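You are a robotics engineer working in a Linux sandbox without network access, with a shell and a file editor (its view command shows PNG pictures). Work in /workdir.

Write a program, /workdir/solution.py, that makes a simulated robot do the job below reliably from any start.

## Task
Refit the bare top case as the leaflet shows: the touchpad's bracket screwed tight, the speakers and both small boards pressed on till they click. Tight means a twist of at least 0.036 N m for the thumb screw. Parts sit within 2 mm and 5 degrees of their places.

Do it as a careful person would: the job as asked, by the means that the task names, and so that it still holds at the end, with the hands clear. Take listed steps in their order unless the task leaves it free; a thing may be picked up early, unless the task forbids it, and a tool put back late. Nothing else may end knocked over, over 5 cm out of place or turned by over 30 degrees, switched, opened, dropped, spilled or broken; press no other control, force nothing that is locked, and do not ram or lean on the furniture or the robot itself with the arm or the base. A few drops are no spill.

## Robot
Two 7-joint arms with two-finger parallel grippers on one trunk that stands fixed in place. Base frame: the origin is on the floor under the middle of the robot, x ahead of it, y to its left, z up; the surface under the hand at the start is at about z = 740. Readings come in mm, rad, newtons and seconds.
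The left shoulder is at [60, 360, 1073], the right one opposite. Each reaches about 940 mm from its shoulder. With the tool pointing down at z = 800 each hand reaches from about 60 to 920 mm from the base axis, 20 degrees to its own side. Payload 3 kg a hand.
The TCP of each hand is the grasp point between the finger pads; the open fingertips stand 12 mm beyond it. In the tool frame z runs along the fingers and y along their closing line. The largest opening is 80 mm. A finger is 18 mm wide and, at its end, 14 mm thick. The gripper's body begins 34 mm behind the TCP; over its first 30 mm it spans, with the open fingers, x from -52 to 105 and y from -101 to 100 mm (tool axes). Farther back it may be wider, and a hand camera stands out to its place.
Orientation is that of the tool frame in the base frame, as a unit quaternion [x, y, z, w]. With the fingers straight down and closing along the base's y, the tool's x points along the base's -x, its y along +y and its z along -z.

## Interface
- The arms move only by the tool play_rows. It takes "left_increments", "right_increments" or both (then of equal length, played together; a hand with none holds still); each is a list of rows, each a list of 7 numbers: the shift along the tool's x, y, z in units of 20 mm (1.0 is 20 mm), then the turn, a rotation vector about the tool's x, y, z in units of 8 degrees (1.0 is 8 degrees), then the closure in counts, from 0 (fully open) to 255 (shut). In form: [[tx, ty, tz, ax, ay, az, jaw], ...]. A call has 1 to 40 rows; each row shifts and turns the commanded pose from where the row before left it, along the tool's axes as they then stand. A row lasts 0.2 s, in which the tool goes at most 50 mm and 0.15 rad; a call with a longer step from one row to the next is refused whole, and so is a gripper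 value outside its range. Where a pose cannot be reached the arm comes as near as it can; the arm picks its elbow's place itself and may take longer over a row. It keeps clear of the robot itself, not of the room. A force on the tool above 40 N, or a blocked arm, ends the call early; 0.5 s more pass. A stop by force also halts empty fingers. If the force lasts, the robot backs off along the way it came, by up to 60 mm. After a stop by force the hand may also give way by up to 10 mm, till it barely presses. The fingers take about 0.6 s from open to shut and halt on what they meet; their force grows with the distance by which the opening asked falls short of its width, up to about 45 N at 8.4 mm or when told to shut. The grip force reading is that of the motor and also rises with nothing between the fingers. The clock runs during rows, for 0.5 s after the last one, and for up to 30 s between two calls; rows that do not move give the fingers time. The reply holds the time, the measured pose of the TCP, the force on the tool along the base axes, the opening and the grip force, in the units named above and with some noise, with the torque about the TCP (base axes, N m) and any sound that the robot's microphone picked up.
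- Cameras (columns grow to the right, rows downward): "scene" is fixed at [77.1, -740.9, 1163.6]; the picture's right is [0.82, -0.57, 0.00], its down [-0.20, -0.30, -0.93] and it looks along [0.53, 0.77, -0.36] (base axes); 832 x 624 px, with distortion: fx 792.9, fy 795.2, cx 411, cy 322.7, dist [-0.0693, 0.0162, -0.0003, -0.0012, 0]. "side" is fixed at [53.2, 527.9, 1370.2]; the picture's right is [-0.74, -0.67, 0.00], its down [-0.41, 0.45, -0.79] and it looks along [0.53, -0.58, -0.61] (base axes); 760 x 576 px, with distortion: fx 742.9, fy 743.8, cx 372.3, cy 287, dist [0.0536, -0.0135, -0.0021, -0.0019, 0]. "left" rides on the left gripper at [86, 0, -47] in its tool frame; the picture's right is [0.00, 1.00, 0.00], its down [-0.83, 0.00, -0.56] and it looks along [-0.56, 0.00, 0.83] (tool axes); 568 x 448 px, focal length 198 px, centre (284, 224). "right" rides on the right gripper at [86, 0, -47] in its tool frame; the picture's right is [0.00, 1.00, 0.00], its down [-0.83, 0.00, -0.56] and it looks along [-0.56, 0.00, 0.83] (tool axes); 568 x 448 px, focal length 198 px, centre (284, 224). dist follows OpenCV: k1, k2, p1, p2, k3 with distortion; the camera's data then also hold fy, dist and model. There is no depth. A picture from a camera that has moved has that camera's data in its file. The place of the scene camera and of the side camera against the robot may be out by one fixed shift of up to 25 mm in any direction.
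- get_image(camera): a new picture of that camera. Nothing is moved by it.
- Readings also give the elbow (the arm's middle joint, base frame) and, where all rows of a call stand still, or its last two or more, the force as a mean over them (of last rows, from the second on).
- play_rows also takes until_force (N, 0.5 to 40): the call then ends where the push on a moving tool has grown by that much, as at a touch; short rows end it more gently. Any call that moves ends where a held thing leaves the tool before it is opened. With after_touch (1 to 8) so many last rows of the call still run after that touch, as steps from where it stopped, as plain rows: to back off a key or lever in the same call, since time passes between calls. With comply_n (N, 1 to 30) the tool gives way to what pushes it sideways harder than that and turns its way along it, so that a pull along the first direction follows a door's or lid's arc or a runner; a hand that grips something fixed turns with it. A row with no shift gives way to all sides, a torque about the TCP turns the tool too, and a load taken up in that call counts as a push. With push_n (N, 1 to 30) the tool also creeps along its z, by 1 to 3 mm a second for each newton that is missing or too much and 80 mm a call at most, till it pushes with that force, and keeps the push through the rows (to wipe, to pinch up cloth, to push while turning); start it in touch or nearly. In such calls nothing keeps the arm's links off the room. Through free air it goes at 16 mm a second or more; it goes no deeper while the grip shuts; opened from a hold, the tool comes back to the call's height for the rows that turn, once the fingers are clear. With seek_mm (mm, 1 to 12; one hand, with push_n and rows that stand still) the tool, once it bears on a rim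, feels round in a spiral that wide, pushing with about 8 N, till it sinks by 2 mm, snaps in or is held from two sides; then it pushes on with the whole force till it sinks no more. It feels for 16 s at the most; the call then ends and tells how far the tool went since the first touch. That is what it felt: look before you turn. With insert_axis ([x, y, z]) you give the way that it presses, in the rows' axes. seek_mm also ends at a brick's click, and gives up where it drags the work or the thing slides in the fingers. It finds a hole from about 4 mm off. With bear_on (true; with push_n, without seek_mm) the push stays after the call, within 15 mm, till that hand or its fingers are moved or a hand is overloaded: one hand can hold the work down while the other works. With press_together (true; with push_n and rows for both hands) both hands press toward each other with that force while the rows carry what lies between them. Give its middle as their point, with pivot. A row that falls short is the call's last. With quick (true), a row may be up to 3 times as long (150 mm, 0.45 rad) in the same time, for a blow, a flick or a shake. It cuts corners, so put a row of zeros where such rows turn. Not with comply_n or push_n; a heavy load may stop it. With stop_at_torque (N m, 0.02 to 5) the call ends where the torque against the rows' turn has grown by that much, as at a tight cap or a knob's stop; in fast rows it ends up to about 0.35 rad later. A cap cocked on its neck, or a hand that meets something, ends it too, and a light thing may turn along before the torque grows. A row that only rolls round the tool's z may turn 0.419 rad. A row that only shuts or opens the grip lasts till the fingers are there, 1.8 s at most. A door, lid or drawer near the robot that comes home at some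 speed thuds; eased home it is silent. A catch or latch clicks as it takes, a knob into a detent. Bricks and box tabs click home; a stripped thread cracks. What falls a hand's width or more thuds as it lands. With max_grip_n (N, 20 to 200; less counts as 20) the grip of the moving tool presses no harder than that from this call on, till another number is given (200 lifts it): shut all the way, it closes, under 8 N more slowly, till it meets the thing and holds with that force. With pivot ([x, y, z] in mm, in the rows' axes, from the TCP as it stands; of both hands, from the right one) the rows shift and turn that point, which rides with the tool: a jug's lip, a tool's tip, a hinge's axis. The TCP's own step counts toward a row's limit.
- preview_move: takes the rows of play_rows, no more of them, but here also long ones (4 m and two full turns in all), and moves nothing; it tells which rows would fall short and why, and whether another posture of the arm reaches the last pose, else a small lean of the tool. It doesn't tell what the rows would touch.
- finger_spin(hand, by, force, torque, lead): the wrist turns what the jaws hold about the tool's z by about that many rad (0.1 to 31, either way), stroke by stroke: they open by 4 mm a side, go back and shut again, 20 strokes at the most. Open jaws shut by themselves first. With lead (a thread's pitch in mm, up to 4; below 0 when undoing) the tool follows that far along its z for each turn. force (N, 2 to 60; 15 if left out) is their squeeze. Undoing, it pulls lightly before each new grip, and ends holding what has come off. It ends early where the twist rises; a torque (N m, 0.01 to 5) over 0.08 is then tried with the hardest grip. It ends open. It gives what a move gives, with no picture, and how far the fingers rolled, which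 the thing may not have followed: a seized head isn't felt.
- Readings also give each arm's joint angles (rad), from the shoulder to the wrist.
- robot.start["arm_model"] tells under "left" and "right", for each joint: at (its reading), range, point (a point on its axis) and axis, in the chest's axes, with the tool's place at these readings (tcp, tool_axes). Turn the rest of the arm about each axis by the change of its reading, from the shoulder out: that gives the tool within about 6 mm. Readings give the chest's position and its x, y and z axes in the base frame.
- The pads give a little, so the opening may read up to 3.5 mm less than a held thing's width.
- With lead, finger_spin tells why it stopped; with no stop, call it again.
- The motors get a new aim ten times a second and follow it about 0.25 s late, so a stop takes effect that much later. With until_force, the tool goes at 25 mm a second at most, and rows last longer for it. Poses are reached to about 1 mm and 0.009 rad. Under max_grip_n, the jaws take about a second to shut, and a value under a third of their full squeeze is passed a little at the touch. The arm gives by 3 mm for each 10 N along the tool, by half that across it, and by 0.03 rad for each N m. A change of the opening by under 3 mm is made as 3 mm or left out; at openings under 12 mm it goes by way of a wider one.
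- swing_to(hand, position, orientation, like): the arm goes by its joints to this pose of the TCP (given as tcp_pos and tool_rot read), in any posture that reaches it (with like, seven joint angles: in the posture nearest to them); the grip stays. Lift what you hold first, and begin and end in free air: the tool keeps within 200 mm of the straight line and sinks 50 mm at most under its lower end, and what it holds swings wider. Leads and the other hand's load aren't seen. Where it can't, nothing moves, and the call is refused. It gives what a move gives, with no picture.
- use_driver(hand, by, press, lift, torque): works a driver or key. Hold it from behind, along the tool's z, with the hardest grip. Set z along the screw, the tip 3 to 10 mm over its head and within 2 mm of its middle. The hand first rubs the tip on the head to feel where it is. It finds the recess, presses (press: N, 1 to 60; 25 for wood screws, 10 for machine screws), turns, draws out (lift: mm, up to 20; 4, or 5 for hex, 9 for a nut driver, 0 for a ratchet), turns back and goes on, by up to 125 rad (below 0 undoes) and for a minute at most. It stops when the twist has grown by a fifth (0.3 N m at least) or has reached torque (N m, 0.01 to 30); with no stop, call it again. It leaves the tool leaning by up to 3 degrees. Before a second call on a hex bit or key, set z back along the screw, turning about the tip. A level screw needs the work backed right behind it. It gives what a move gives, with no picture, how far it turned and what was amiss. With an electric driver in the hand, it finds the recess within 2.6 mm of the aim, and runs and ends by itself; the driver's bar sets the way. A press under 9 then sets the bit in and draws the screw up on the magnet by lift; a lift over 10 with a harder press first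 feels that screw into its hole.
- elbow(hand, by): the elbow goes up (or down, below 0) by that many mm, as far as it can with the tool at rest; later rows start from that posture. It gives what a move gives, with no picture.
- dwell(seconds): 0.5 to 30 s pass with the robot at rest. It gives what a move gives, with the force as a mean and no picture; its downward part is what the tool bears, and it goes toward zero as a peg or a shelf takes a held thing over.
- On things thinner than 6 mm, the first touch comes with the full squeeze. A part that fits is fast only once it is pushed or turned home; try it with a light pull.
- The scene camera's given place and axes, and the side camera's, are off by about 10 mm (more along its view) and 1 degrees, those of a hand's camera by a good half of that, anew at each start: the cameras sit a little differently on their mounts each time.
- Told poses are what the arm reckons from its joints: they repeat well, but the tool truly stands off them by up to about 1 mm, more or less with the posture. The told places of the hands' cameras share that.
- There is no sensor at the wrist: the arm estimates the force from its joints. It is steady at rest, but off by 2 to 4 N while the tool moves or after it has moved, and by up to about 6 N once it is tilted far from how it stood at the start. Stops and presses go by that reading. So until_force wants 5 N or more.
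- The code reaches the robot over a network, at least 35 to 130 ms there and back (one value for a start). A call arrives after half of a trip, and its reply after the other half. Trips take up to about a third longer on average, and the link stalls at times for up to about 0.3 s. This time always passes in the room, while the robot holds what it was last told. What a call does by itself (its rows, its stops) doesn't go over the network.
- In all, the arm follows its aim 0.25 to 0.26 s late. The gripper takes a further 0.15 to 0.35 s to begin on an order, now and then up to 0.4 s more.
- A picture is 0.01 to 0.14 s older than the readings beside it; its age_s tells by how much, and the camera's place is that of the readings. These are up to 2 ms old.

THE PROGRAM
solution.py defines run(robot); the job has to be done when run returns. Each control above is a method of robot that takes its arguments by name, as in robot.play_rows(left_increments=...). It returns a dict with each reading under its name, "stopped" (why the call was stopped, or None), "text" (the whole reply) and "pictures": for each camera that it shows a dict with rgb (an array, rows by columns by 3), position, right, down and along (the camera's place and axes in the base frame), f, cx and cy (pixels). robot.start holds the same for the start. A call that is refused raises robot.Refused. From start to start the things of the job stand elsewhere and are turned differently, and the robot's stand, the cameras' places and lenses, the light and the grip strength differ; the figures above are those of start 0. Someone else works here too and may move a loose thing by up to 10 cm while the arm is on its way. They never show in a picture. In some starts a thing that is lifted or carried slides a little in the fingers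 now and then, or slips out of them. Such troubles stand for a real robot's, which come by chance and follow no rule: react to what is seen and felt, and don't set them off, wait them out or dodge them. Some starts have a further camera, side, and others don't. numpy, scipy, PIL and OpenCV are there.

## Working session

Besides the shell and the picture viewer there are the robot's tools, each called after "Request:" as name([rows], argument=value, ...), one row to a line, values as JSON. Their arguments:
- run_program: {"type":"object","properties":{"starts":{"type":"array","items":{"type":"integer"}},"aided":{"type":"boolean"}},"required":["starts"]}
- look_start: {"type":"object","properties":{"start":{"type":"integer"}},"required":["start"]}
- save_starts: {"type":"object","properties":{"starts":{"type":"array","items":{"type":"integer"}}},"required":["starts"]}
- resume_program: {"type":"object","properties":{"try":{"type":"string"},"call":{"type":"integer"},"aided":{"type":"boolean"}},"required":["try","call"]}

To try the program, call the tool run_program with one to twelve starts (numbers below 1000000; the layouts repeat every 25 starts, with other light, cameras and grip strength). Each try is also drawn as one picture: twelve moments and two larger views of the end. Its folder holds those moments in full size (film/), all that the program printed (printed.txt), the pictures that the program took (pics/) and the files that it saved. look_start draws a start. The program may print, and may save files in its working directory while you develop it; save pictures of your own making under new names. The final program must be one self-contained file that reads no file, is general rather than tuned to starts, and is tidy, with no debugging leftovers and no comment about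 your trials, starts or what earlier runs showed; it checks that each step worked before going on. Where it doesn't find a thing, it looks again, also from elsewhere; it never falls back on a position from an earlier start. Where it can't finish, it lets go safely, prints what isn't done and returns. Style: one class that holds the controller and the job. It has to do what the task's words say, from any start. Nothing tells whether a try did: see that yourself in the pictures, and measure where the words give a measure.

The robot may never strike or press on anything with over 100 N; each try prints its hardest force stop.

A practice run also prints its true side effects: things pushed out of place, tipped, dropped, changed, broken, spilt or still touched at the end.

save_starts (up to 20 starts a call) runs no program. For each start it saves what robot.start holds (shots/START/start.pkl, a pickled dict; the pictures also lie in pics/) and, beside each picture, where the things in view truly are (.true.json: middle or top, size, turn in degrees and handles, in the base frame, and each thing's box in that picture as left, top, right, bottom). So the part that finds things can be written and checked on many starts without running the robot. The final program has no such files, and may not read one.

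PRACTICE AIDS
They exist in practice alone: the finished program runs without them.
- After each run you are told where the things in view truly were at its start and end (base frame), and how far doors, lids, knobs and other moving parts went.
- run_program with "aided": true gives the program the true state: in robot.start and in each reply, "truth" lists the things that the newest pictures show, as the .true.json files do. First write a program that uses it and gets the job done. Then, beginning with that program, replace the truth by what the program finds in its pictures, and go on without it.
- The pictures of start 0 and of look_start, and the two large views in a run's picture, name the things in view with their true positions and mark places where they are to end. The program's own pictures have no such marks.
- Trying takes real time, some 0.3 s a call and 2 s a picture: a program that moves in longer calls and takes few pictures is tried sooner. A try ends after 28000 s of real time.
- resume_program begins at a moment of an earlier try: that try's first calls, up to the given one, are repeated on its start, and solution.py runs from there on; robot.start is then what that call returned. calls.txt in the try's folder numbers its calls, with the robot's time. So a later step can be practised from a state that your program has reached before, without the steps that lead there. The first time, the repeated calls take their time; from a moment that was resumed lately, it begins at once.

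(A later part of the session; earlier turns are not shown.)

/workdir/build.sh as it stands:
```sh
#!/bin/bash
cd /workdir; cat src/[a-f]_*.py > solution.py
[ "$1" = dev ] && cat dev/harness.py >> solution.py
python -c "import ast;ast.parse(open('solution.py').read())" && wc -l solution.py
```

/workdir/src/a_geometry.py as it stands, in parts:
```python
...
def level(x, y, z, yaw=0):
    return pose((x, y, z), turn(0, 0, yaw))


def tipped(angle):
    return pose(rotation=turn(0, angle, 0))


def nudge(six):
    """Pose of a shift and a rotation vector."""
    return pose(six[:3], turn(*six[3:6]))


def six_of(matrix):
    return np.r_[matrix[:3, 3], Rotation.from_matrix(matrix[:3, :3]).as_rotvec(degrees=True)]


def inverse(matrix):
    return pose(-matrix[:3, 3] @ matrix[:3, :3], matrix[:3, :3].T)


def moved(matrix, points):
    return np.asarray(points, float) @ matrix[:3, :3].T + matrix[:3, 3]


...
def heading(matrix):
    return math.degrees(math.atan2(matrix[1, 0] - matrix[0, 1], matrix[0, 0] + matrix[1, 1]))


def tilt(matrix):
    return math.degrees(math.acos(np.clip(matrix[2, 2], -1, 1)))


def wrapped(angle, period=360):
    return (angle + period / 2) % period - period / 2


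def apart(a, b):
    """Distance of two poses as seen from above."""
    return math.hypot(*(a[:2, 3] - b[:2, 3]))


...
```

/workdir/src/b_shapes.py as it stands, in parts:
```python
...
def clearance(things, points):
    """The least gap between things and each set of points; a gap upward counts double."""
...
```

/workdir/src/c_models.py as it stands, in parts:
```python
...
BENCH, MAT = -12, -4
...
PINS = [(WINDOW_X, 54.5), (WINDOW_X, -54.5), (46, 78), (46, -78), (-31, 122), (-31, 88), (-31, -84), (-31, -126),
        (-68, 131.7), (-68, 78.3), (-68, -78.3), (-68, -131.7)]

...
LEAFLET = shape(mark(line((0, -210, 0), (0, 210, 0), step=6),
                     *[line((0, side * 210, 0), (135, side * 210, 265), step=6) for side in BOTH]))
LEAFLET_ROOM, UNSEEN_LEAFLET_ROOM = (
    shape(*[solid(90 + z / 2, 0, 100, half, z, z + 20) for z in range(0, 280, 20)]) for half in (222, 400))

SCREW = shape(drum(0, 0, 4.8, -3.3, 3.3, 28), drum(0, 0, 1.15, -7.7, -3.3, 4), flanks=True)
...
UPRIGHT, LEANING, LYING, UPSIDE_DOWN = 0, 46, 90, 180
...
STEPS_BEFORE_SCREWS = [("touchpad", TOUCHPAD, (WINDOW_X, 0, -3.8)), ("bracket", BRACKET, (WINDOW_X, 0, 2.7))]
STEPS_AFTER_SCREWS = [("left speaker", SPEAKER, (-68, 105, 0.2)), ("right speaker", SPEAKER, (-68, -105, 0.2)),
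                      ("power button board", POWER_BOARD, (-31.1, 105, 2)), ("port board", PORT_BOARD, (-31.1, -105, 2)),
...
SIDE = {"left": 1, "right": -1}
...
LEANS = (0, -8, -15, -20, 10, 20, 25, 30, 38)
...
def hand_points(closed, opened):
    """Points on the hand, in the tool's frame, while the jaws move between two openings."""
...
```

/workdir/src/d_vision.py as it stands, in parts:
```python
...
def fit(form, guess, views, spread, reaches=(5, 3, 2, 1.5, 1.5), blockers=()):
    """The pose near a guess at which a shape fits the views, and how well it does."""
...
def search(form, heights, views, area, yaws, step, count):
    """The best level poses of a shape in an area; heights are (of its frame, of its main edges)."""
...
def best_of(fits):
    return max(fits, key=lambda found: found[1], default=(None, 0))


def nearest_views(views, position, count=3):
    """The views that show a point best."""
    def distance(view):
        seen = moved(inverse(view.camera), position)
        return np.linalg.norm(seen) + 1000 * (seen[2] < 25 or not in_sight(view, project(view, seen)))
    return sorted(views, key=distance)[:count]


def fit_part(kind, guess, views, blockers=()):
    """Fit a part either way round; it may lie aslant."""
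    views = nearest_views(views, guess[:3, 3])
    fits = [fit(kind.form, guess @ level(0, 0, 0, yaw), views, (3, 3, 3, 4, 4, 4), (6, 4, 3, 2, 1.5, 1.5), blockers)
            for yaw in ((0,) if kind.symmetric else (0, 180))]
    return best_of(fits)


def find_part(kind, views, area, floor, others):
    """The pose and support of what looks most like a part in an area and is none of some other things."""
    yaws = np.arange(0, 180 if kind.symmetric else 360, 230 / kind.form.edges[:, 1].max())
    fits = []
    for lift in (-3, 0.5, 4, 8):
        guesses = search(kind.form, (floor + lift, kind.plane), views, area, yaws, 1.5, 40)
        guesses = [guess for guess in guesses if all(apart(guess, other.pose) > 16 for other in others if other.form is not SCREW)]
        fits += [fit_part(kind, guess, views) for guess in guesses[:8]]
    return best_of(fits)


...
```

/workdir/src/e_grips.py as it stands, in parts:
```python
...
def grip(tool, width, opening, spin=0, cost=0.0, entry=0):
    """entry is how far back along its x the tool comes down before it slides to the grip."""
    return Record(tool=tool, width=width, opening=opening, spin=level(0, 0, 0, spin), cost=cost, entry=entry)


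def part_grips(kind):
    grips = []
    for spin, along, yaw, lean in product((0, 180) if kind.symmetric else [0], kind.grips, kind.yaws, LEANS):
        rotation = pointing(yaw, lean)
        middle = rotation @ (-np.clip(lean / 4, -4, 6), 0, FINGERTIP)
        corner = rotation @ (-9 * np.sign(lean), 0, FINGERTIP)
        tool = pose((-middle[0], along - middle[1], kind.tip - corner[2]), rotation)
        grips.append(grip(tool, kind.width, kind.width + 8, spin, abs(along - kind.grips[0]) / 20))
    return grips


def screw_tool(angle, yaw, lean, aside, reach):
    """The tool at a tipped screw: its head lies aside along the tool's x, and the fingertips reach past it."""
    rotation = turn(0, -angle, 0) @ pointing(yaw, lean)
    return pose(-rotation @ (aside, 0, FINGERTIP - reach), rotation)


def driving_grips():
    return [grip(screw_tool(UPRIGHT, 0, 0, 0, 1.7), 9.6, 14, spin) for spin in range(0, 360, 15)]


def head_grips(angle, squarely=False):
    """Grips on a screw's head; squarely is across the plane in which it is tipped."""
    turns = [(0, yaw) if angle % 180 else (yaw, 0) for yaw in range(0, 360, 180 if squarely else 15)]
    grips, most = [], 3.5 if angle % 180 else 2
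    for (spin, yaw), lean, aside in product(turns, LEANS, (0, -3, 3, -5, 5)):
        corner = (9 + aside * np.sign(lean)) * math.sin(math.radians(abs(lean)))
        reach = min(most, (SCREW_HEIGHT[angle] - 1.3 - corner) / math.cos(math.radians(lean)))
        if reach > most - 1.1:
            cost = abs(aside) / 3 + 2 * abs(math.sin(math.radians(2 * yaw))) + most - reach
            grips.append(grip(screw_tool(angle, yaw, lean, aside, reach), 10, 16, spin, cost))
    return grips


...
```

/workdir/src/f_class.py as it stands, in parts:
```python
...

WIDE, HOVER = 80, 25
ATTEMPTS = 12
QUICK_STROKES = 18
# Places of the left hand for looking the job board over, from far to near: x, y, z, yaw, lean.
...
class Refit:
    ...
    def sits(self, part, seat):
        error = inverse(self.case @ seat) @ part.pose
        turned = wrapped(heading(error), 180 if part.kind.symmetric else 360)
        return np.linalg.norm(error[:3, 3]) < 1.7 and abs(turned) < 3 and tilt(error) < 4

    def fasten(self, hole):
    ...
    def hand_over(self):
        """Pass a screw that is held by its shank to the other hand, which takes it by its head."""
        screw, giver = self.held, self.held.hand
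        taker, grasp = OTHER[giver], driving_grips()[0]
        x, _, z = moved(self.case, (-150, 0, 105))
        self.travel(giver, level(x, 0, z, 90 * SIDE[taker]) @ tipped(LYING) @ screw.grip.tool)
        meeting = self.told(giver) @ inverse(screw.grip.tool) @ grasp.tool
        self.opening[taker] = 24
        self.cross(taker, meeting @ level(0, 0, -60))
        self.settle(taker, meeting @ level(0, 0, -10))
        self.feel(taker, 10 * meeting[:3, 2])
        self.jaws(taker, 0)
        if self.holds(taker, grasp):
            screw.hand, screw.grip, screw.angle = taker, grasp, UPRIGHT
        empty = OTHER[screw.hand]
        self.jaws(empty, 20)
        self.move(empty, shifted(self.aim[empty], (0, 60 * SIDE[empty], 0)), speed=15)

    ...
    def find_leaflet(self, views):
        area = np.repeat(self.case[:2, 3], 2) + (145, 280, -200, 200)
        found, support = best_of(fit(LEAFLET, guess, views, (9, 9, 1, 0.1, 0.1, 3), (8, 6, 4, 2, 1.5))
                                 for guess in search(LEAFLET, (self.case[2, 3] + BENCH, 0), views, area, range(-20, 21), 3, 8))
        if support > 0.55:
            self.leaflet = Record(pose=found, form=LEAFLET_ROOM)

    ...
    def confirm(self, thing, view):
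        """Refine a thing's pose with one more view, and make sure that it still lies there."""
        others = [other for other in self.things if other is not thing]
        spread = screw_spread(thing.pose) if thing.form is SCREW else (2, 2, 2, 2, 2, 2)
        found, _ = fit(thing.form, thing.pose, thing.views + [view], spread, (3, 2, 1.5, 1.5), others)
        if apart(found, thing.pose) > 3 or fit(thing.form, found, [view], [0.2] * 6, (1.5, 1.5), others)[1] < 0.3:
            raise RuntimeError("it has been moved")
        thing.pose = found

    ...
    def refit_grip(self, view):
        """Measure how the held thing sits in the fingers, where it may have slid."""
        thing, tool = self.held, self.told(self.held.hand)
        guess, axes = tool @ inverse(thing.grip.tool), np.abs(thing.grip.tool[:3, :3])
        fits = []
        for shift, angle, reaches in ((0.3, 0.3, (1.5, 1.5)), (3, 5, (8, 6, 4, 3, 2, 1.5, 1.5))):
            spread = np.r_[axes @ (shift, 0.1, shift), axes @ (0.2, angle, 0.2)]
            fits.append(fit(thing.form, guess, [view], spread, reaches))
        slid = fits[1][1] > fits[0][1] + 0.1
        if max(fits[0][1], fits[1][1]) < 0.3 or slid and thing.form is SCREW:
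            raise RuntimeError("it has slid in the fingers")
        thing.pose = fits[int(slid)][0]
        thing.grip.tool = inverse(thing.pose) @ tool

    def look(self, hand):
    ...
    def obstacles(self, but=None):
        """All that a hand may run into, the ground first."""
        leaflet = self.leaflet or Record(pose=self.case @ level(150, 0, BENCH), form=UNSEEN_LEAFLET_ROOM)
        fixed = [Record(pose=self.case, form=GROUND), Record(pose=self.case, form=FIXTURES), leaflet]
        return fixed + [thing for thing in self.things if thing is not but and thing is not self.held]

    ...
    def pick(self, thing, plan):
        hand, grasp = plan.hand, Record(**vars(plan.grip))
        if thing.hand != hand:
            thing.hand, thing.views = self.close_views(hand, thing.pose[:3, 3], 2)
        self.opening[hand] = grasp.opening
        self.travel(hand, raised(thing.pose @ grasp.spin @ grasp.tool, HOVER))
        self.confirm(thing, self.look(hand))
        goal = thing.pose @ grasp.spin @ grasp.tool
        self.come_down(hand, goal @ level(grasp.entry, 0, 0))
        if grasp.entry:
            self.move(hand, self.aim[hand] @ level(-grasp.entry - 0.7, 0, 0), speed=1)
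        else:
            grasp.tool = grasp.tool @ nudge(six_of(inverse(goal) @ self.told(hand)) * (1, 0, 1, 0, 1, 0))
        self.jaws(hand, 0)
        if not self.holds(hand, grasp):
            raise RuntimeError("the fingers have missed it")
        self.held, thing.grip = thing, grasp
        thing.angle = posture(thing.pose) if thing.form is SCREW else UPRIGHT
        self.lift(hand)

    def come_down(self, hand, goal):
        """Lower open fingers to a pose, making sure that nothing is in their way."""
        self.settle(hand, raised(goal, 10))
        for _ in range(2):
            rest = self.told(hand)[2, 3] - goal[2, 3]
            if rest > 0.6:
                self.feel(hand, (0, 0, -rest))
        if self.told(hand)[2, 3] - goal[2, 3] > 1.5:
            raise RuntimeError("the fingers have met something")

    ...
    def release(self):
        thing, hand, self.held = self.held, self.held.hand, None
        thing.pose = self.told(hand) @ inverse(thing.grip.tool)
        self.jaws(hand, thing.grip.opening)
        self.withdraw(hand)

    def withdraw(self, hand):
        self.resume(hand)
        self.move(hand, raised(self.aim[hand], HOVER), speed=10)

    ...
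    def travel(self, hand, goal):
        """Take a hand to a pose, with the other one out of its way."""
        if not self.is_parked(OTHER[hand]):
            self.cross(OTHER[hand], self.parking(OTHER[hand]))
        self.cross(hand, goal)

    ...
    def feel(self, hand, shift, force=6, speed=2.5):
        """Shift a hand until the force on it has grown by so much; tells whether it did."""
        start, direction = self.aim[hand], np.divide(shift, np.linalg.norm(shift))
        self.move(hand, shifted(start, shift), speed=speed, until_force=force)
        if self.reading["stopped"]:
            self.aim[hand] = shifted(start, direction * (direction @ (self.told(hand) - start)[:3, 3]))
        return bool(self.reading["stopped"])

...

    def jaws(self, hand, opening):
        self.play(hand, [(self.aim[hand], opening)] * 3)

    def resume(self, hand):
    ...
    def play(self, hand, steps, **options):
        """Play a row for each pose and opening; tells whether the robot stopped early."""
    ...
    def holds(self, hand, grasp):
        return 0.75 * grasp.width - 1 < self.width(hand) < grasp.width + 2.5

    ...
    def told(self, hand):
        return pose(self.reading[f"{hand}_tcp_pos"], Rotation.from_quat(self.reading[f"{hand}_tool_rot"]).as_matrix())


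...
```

```bash
cd /workdir; cp -r src src_v1; python - <<'E'
import re
def sub(f,a,b,n=1):
    s=open(f).read(); assert s.count(a)>=1,(f,a); assert n!=1 or s.count(a)==1,(f,a,s.count(a)); open(f,'w').write(s.replace(a,b))
F='src/f_class.py'; V='src/d_vision.py'; G='src/e_grips.py'; M='src/c_models.py'
# hand over, low
sub(F,'''        x, _, z = moved(self.case, (-150, 0, 105))
        self.travel(giver, level(x, 0, z, 90 * SIDE[taker]) @ tipped(LYING) @ screw.grip.tool)
''','''        for angle, height in ((60, 40), (60, 60), (LYING, 105)):
            x, _, z = moved(self.case, (-150, 0, height))
            place = level(x, 0, z, 90 * SIDE[taker]) @ tipped(angle)
            points = moved(place, np.vstack([moved(each.tool, hand_points(0, 24)) for each in (screw.grip, grasp)]))
            if clearance(self.obstacles(), points) > 25:
                break
        self.travel(giver, place @ screw.grip.tool)
''')
sub(F,'''        self.jaws(taker, 0)
''','''        self.jaws(taker, 0, max_grip_n=GENTLE)
''')
sub(F,'''        else:
            grasp.tool = grasp.tool @ nudge(six_of(inverse(goal) @ self.told(hand)) * (1, 0, 1, 0, 1, 0))
        self.jaws(hand, 0)
        if not self.holds(hand, grasp):
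            raise RuntimeError("the fingers have missed it")
''','''        self.jaws(hand, 0, max_grip_n=GENTLE if thing.form is SCREW else FIRM)
        if not self.holds(hand, grasp):
            raise RuntimeError("the fingers have missed it")
        if not grasp.entry:
            grasp.tool = grasp.tool @ nudge(six_of(inverse(goal) @ self.told(hand)) * (1, 0, 1, 0, 1, 0))
''')
sub(F,'''        for _ in range(2):
            rest = self.told(hand)[2, 3] - goal[2, 3]
            if rest > 0.6:
                self.feel(hand, (0, 0, -rest))
''','''        for gain in (1, 0.5):
            rest = self.told(hand)[2, 3] - goal[2, 3]
            if rest > 0.6:
                self.feel(hand, (0, 0, -gain * rest))
''')
sub(F,'''        self.jaws(hand, thing.grip.opening)
        self.withdraw(hand)
''','''        for opening in (thing.grip.width + 2, thing.grip.opening):
            self.jaws(hand, opening)
        self.withdraw(hand)
''')
sub(F,'''    def jaws(self, hand, opening):
        self.play(hand, [(self.aim[hand], opening)] * 3)
''','''    def jaws(self, hand, opening, **options):
        self.play(hand, [(self.aim[hand], opening)] * 3, **options)
''')
sub(F,'''WIDE, HOVER = 80, 25
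''','''WIDE, HOVER = 80, 25
GENTLE, FIRM = 20, 200
''')
sub(F,'''        fits = []
        for shift, angle, reaches in ((0.3, 0.3, (1.5, 1.5)), (3, 5, (8, 6, 4, 3, 2, 1.5, 1.5))):
            spread = np.r_[axes @ (shift, 0.1, shift), axes @ (0.2, angle, 0.2)]
            fits.append(fit(thing.form, guess, [view], spread, reaches))
        slid = fits[1][1] > fits[0][1] + 0.1
        if max(fits[0][1], fits[1][1]) < 0.3 or slid and thing.form is SCREW:
            raise RuntimeError("it has slid in the fingers")
        thing.pose = fits[int(slid)][0]
        thing.grip.tool = inverse(thing.pose) @ tool
''','''        found, support = fit(thing.form, guess, [view], np.r_[axes @ (0.3, 0.1, 0.8), 0.2, 0.2, 0.2], (3, 2, 1.5, 1.5))
        if thing.form is not SCREW:
            slid = fit(thing.form, guess, [view], np.r_[axes @ (3, 0.1, 3), axes @ (0.2, 5, 0.2)], (8, 6, 4, 3, 2, 1.5, 1.5))
            found, support = slid if slid[1] > support + 0.1 else (found, support)
        if support < 0.3 or thing.form is SCREW and np.linalg.norm((found - guess)[:3, 3]) > 2:
            raise RuntimeError("it has slid in the fingers")
        thing.pose, thing.grip.tool = found, inverse(found) @ tool
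''')
sub(F,'''        turned = wrapped(heading(error), 180 if part.kind.symmetric else 360)
        return np.linalg.norm(error[:3, 3]) < 1.7 and abs(turned) < 3 and tilt(error) < 4
''','''        turned = wrapped(heading(error), 180 if part.kind.symmetric else 360)
        return apart(error, np.eye(4)) < 1.8 and abs(error[2, 3]) < 1.7 and abs(turned) < 3.5 and tilt(error) < 4.5
''')
sub(F,"else (2, 2, 2, 2, 2, 2)","else (2, 2, 2, 0.3, 0.3, 2)")
sub(F,'''        found, support = best_of(fit(LEAFLET, guess, views, (9, 9, 1, 0.1, 0.1, 3), (8, 6, 4, 2, 1.5))
                                 for guess in search(LEAFLET, (self.case[2, 3] + BENCH, 0), views, area, range(-20, 21), 3, 8))
        if support > 0.55:
''','''        fits = [fit(LEAFLET, guess, views, (9, 9, 1, 0.1, 0.1, 3), (8, 6, 4, 2, 1.5))
                for guess in search(LEAFLET, (self.case[2, 3] + BENCH, 0), views, area, range(-20, 21), 3, 8)]
        found, support = best_of(each for each in fits if each[0][0, 3] > area[0])
        if support > 0.5:
''')
sub(F,"(145, 280, -200, 200)","(155, 280, -200, 200)")
sub(V,'''    """Fit a part either way round; it may lie aslant."""
    views = nearest_views(views, guess[:3, 3])
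    fits = [fit(kind.form, guess @ level(0, 0, 0, yaw), views, (3, 3, 3, 4, 4, 4), (6, 4, 3, 2, 1.5, 1.5), blockers)
            for yaw in ((0,) if kind.symmetric else (0, 180))]
    return best_of(fits)
''','''    """Fit a part either way round; it lies level unless it fits clearly better aslant."""
    views = nearest_views(views, guess[:3, 3])
    aslant, support = best_of(fit(kind.form, guess @ level(0, 0, 0, yaw), views, (3, 3, 3, 4, 4, 4), (6, 4, 3, 2, 1.5, 1.5), blockers)
                              for yaw in ((0,) if kind.symmetric else (0, 180)))
    flat = fit(kind.form, level(*aslant[:3, 3], heading(aslant)), views, (2, 2, 2, 0.1, 0.1, 2), (3, 2, 1.5, 1.5), blockers)
    return flat if flat[1] > support - 0.07 else (aslant, support)
''')
sub(V,"np.arange(0, 180 if kind.symmetric else 360,","np.arange(-90, 90 if kind.symmetric else 270,")
sub(G,'''    for spin, along, yaw, lean in product((0, 180) if kind.symmetric else [0], kind.grips, kind.yaws, LEANS):''','''    for along, yaw, lean in product(kind.grips, kind.yaws, LEANS):''')
sub(G,"kind.width + 8, spin, abs(","kind.width + 8, cost=abs(")
sub(G,"screw_tool(UPRIGHT, 0, 0, 0, 1.7), 9.6, 14, spin)","screw_tool(UPRIGHT, 0, 0, 0, 1.6), 9.6, 15, spin)")
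sub(G,"3.5 if angle % 180 else 2\n","3.5 if angle % 180 else 1.6\n")
sub(G,"lean, aside, reach), 10, 16, spin, cost)","lean, aside, reach), 9.6, 16, spin, cost)")
sub(M,"(-68, 131.7), (-68, 78.3), (-68, -78.3), (-68, -131.7)","(-69, 131.7), (-69, 78.3), (-69, -78.3), (-69, -131.7)")
sub(M,"(-68, 105, 0.2)","(-69, 105, 0.2)"); sub(M,"(-68, -105, 0.2)","(-69, -105, 0.2)")
sub(M,"for half in (222, 400)","for half in (245, 400)")
E
cd dev; nproc; seq 0 24 | OMP_NUM_THREADS=1 xargs -P 6 -n 2 python t15.py 2>&1 | sort -n
```

```text
2
0 Ar2/L0 Ar3/L0 Al2/L0 to:l2/L0 br:r3/L0 S:l3/L0 S:Al1/L0>Ar1/L0>Ar1/L0>Ar1/L0>FAIL S:r3/L0 S:Ar1/L0>Ar1/L0>Ar1/L0>Ar1/L0>FAIL lef:r3/L0 rig:l3/L0 pow:r1/L0 por:r2/L0 sup:r1/L0 26
1 ANONE Ar3/L0 to:r2/L0 br:l3/L0 S:Hr3/L0>l3/L0 S:Ar1/L0>Ar1/L0>Ar1/L0>Ar1/L0>FAIL S:r3/L0 S:Ar1/L0>Ar1/L0>Ar1/L0>Ar1/L0>FAIL lef:l3/L0 rig:l3/L0 pow:r2/L0 por:r2/L0 sup:r1/L0 19
2 to:l7/L15 br:l3/L0 S:l3/L0 S:Ar1/L0>Ar1/L0>Ar1/L0>Ar1/L0>FAIL S:r3/L0 S:Ar1/L0>Ar1/L0>Ar1/L0>Ar1/L0>FAIL lef:l3/L0 rig:l3/L0 pow:r6/L8 por:r2/L0 sup:r7/L8 17
3 to:l2/L0 br:l3/L0 S:l3/L0 S:Ar1/L0>Al1/L0>Al1/L0>Al1/L0>FAIL S:r3/L0 S:Ar1/L0>Al1/L0>Al1/L0>Al1/L0>FAIL lef:l3/L0 rig:r3/L0 pow:r1/L0 por:r2/L0 sup:r1/L0 16
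4 to:l1/L0 br:l4/L0 S:l3/L0 S:Ar1/L0>Ar1/L0>Ar1/L0>Ar1/L0>FAIL S:r3/L0 S:ANONE>Hl3/L0>Ar1/L0>Ar1/L0>FAIL lef:l3/L0 rig:r6/L0 pow:r9/L15 por:r2/L0 sup:r13/L20 12
5 Ar1/L0 Ar2/L0 to:l1/L0 br:l3/L0 S:l3/L0 S:Al1/L0>Al1/L0>Al1/L0>Al1/L0>FAIL S:r3/L0 S:Ar1/L0>Al1/L0>Al1/L0>Al1/L0>FAIL lef:l3/L0 rig:l3/L0 pow:r2/L0 por:r2/L0 sup:r1/L0 23
6 to:l2/L0 br:l3/L0 S:l3/L0 S:Ar1/L0>Ar1/L0>Ar1/L0>Ar1/L0>FAIL S:r3/L0 S:Ar1/L0>Ar1/L0>Ar1/L0>Ar1/L0>FAIL lef:l3/L0 rig:l3/L0 pow:l4/L0 por:r2/L0 sup:l1/L0 17
7 to:l1/L0 br:l3/L0 S:l3/L0 S:Ar1/L0>Al1/L0>Al1/L0>Al1/L0>FAIL S:l3/L0 S:Ar1/L0>Al1/L0>Al1/L0>Al1/L0>FAIL lef:l4/L0 rig:l3/L0 pow:l1/L0 por:r2/L0 sup:l1/L0 17
8 to:l2/L0 br:l3/L0 S:l3/L0 S:Hl1/L0>Al1/L0>Al1/L0>Al1/L0>FAIL S:r3/L0 S:Ar5/L0>Hr3/L0>Al1/L0>Al1/L0>FAIL lef:l3/L0 rig:r3/L0 pow:r1/L0 por:r2/L0 sup:r1/L0 12
9 Al1/L0 to:l1/L0 br:l3/L0 S:l3/L0 S:Ar4/L0>Ar1/L0>Ar1/L0>Ar1/L0>FAIL S:r3/L0 S:Ar1/L0>Ar1/L0>Ar1/L0>Ar1/L0>FAIL lef:l3/L0 rig:l3/L0 pow:l4/L0 por:r2/L0 sup:l1/L0 20
10 to:l2/L0 br:l3/L0 S:Ar5/L0>Hr3/L0>l3/L0 S:Ar1/L0>Ar1/L0>Ar1/L0>Ar1/L0>FAIL S:Ar9/L0>Hr3/L0>l3/L0 S:Hr8/L0>Ar1/L0>Ar1/L0>Ar1/L0>FAIL lef:l3/L0 rig:l3/L0 pow:l4/L0 por:r2/L0 sup:l1/L0 18
11 to:r4/L8 br:l3/L0 S:Hr1/L0>r3/L0 S:Ar1/L0>Ar1/L0>Ar1/L0>Ar1/L0>FAIL S:r3/L0 S:Ar5/L0>Ar1/L0>Ar1/L0>Ar1/L0>FAIL lef:r3/L0 rig:r3/L0 pow:r2/L0 por:r2/L0 sup:r1/L0 19
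12 to:l2/L0 br:l3/L0 S:l3/L0 S:Al2/L0>Ar1/L0>Ar1/L0>Ar1/L0>FAIL S:r3/L0 S:Ar1/L0>Ar1/L0>Ar1/L0>Ar1/L0>FAIL lef:l3/L0 rig:l3/L0 pow:r2/L0 por:r2/L0 sup:r1/L0 15
13 to:l2/L0 br:l3/L0 S:l3/L0 S:Al1/L0>Al1/L0>Al1/L0>Al1/L0>FAIL S:r3/L0 S:Ar1/L0>Al1/L0>Al1/L0>Al1/L0>FAIL lef:r3/L0 rig:l3/L0 pow:r1/L0 por:r2/L0 sup:r1/L0 15
14 Ar1/L0 to:l1/L0 br:l3/L0 S:l3/L0 S:Al1/L0>Al1/L0>Al1/L0>Al1/L0>FAIL S:Ar5/L15>l3/L0 S:Ar1/L0>Al1/L0>Al1/L0>Al1/L0>FAIL lef:l4/L0 rig:l3/L0 pow:l2/L0 por:r2/L0 sup:l1/L0 20
15 Al7/L0 to:l1/L0 br:l3/L0 S:Hl3/L0>l3/L0 S:Al1/L0>Al1/L0>Al1/L0>Al1/L0>FAIL S:r4/L0 S:Ar1/L0>Ar1/L0>Ar1/L0>Ar1/L0>FAIL lef:l4/L0 rig:l3/L0 pow:l5/L0 por:r2/L0 sup:l1/L0 15
16 to:l7/L10 br:l3/L0 S:l3/L0 S:Ar1/L0>Ar1/L0>Ar1/L0>Ar1/L0>FAIL S:Ar13/L20>l3/L0 S:Ar14/L30>Ar1/L0>Ar1/L0>Ar1/L0>FAIL lef:l4/L0 rig:l3/L0 pow:>r1/L0>l2/L0 por:r2/L0 sup:l11/L15 17
17 to:l1/L0 br:l3/L0 S:l3/L0 S:Al1/L0>Al1/L0>Al1/L0>Al1/L0>FAIL S:Ar4/L0>l3/L0 S:Ar1/L0>Al1/L0>Al1/L0>Al1/L0>FAIL lef:l4/L0 rig:l3/L0 pow:l1/L0 por:r2/L0 sup:l1/L0 15
18 to:l2/L0 br:l3/L0 S:l3/L0 S:ANONE>Hl3/L0>Al1/L0>Al1/L0>FAIL S:Ar4/L0>Ur10/L0>r3/L0 S:Ar1/L0>Al1/L0>Al1/L0>Al1/L0>FAIL lef:l3/L0 rig:r3/L0 pow:r1/L0 por:r2/L0 sup:r1/L0 18
19 to:l5/L10 br:l3/L0 S:l3/L0 S:Al1/L0>Al1/L0>Al1/L0>Al1/L0>FAIL S:Ar10/L20>l3/L0 S:Ar1/L0>Ar1/L0>Ar1/L0>Ar1/L0>FAIL lef:l4/L0 rig:l3/L0 pow:l17/L30 por:r3/L0 sup:l7/L8 15
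20 to:l1/L0 br:l3/L0 S:l3/L0 S:Ar7/L0>Ar1/L0>Ar1/L0>Ar1/L0>FAIL S:r3/L0 S:Al1/L0>Al1/L0>Al1/L0>Al1/L0>FAIL lef:l3/L0 rig:l3/L0 pow:l9/L20 por:r2/L0 sup:l4/L0 17
21 to:r1/L0 br:l3/L0 S:Ar4/L0>l3/L0 S:Hl1/L0>Ar1/L0>Ar1/L0>Ar1/L0>FAIL S:r3/L0 S:Ar1/L0>Ar1/L0>Ar1/L0>Ar1/L0>FAIL lef:r3/L0 rig:l3/L0 pow:r1/L0 por:r2/L0 sup:r1/L0 14
22 to:l9/L20 br:l3/L0 S:l3/L0 S:Al1/L0>Al1/L0>Al1/L0>Al1/L0>FAIL S:Hr1/L0>r3/L0 S:Ar1/L0>Ar1/L0>Ar1/L0>Ar1/L0>FAIL lef:l3/L0 rig:l3/L0 pow:r6/L8 por:r2/L0 sup:r7/L8 19
23 Ar3/L0 to:l2/L0 br:l3/L0 S:l3/L0 S:Al1/L0>Ar1/L0>Ar1/L0>Ar1/L0>FAIL S:r3/L0 S:Ar1/L0>Ar1/L0>Ar1/L0>Ar1/L0>FAIL lef:r3/L0 rig:l3/L0 pow:r1/L0 por:r2/L0 sup:r1/L0 9
24 Ar3/L0 Al2/L0 to:r2/L0 br:r3/L0 S:r3/L0 S:Ar1/L0>Ar1/L0>Ar1/L0>Ar1/L0>FAIL S:r3/L0 S:Ar1/L0>Ar1/L0>Ar1/L0>Ar1/L0>FAIL lef:r3/L0 rig:l3/L0 pow:r2/L0 por:r2/L0 sup:r1/L0 10
```

```bash
cd /workdir; sed -i 's/0, 0, 0, 1.6), 9.6, 15, spin)/0, 0, 0, 1.6), 9.6, 14, spin)/' src/e_grips.py; cd dev; seq 0 24 | OMP_NUM_THREADS=1 xargs -P 2 -n 13 python t15.py 2>&1 | sort -n
```

```text
0 Ar2/L0 Ar3/L0 Al2/L0 to:l2/L0 br:r3/L0 S:l3/L0 S:l4/L0 S:r3/L0 S:r4/L0 lef:r3/L0 rig:l3/L0 pow:r1/L0 por:r2/L0 sup:r1/L0 3
1 ANONE Ar3/L0 to:r2/L0 br:l3/L0 S:Hr3/L0>l3/L0 S:l4/L0 S:r3/L0 S:r4/L0 lef:l3/L0 rig:l3/L0 pow:r2/L0 por:r2/L0 sup:r1/L0 1
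2 to:l7/L15 br:l3/L0 S:l3/L0 S:l4/L0 S:r3/L0 S:r4/L0 lef:l3/L0 rig:l3/L0 pow:r6/L8 por:r2/L0 sup:r7/L8 0
3 to:l2/L0 br:l3/L0 S:l3/L0 S:r4/L0 S:r3/L0 S:r4/L0 lef:l3/L0 rig:r3/L0 pow:r1/L0 por:r2/L0 sup:r1/L0 0
4 to:l1/L0 br:l4/L0 S:l3/L0 S:r4/L0 S:r3/L0 S:ANONE>Hl3/L0>r4/L0 lef:l3/L0 rig:r6/L0 pow:r9/L15 por:r2/L0 sup:r13/L20 0
5 Ar1/L0 Ar2/L0 to:l1/L0 br:l3/L0 S:l3/L0 S:l4/L0 S:r3/L0 S:r4/L0 lef:l3/L0 rig:l3/L0 pow:r2/L0 por:r2/L0 sup:r1/L0 2
6 to:l2/L0 br:l3/L0 S:l3/L0 S:l4/L0 S:r3/L0 S:r4/L0 lef:l3/L0 rig:l3/L0 pow:l4/L0 por:r2/L0 sup:l1/L0 0
7 to:l1/L0 br:l3/L0 S:l3/L0 S:l4/L0 S:l3/L0 S:r4/L0 lef:l4/L0 rig:l3/L0 pow:l1/L0 por:r2/L0 sup:l1/L0 0
8 to:l2/L0 br:l3/L0 S:l3/L0 S:Hl1/L0>l4/L0 S:r3/L0 S:Ar5/L0>Hr3/L0>r4/L0 lef:l3/L0 rig:r3/L0 pow:r1/L0 por:r2/L0 sup:r1/L0 0
9 Al1/L0 to:l1/L0 br:l3/L0 S:l3/L0 S:r7/L0 S:r3/L0 S:r4/L0 lef:l3/L0 rig:l3/L0 pow:l4/L0 por:r2/L0 sup:l1/L0 1
10 to:l2/L0 br:l3/L0 S:Ar5/L0>Hr3/L0>l3/L0 S:l4/L0 S:Ar9/L0>Hr3/L0>l3/L0 S:Hr8/L0>l4/L0 lef:l3/L0 rig:l3/L0 pow:l4/L0 por:r2/L0 sup:l1/L0 1
11 to:r4/L8 br:l3/L0 S:Hr1/L0>r3/L0 S:r4/L0 S:r3/L0 S:Ar5/L0>r4/L0 lef:r3/L0 rig:r3/L0 pow:r2/L0 por:r2/L0 sup:r1/L0 0
12 to:l2/L0 br:l3/L0 S:l3/L0 S:l4/L0 S:r3/L0 S:r4/L0 lef:l3/L0 rig:l3/L0 pow:r2/L0 por:r2/L0 sup:r1/L0 0
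13 to:l2/L0 br:l3/L0 S:l3/L0 S:l4/L0 S:r3/L0 S:r4/L0 lef:r3/L0 rig:l3/L0 pow:r1/L0 por:r2/L0 sup:r1/L0 0
14 Ar1/L0 to:l1/L0 br:l3/L0 S:l3/L0 S:l4/L0 S:Ar5/L15>l3/L0 S:r4/L0 lef:l4/L0 rig:l3/L0 pow:l2/L0 por:r2/L0 sup:l1/L0 1
15 Al7/L0 to:l1/L0 br:l3/L0 S:Hl3/L0>l3/L0 S:l4/L0 S:r3/L0 S:r4/L0 lef:l4/L0 rig:l3/L0 pow:l5/L0 por:r2/L0 sup:l1/L0 0
16 to:l7/L10 br:l3/L0 S:l3/L0 S:l4/L0 S:Ar13/L20>l3/L0 S:Ar14/L30>l4/L0 lef:l4/L0 rig:l3/L0 pow:>r1/L0>l2/L0 por:r2/L0 sup:l11/L15 1
17 to:l1/L0 br:l3/L0 S:l3/L0 S:l4/L0 S:Ar4/L0>l3/L0 S:r4/L0 lef:l4/L0 rig:l3/L0 pow:l1/L0 por:r2/L0 sup:l1/L0 1
18 to:l2/L0 br:l3/L0 S:l3/L0 S:ANONE>Hl3/L0>l4/L0 S:Ar4/L0>Ur10/L0>r3/L0 S:r4/L0 lef:l3/L0 rig:r3/L0 pow:r1/L0 por:r2/L0 sup:r1/L0 2
19 to:l5/L10 br:l3/L0 S:l3/L0 S:l4/L0 S:Ar10/L20>l3/L0 S:r5/L0 lef:l4/L0 rig:l3/L0 pow:l17/L30 por:r3/L0 sup:l7/L8 1
20 to:l1/L0 br:l3/L0 S:l3/L0 S:Ar7/L0>l4/L0 S:r3/L0 S:l4/L0 lef:l3/L0 rig:l3/L0 pow:l9/L20 por:r2/L0 sup:l4/L0 1
21 to:r1/L0 br:l3/L0 S:Ar4/L0>l3/L0 S:Hl1/L0>l4/L0 S:r3/L0 S:r4/L0 lef:r3/L0 rig:l3/L0 pow:r1/L0 por:r2/L0 sup:r1/L0 1
22 to:l9/L20 br:l3/L0 S:l3/L0 S:l4/L0 S:Hr1/L0>r3/L0 S:r4/L0 lef:l3/L0 rig:l3/L0 pow:r6/L8 por:r2/L0 sup:r7/L8 0
23 Ar3/L0 to:l2/L0 br:l3/L0 S:l3/L0 S:l4/L0 S:r3/L0 S:r4/L0 lef:r3/L0 rig:l3/L0 pow:r1/L0 por:r2/L0 sup:r1/L0 1
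24 Ar3/L0 Al2/L0 to:r2/L0 br:r3/L0 S:r3/L0 S:r4/L0 S:r3/L0 S:r4/L0 lef:r3/L0 rig:l3/L0 pow:r2/L0 por:r2/L0 sup:r1/L0 2
```

```bash
cd /workdir; ls -la runs/014_start13 | head; ./build.sh dev
```

```text
total 1636
drwxr-xr-x  4 agent agent    4096 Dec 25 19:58 .
drwxr-xr-x 36 agent agent    4096 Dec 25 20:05 ..
-rw-r--r--  1 agent agent     787 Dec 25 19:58 cal.pkl
-rw-r--r--  1 agent agent   15670 Jan  1  1970 calls.txt
drwxr-xr-x  2 agent agent    4096 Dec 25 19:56 film
-rw-r--r--  1 agent agent 1434006 Jan  1  1970 film.png
-rw-r--r--  1 agent agent  100521 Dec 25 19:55 log.txt
drwxr-xr-x  2 agent agent   12288 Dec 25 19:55 pics
-rw-r--r--  1 agent agent     257 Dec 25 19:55 printed.txt
1516 solution.py
```

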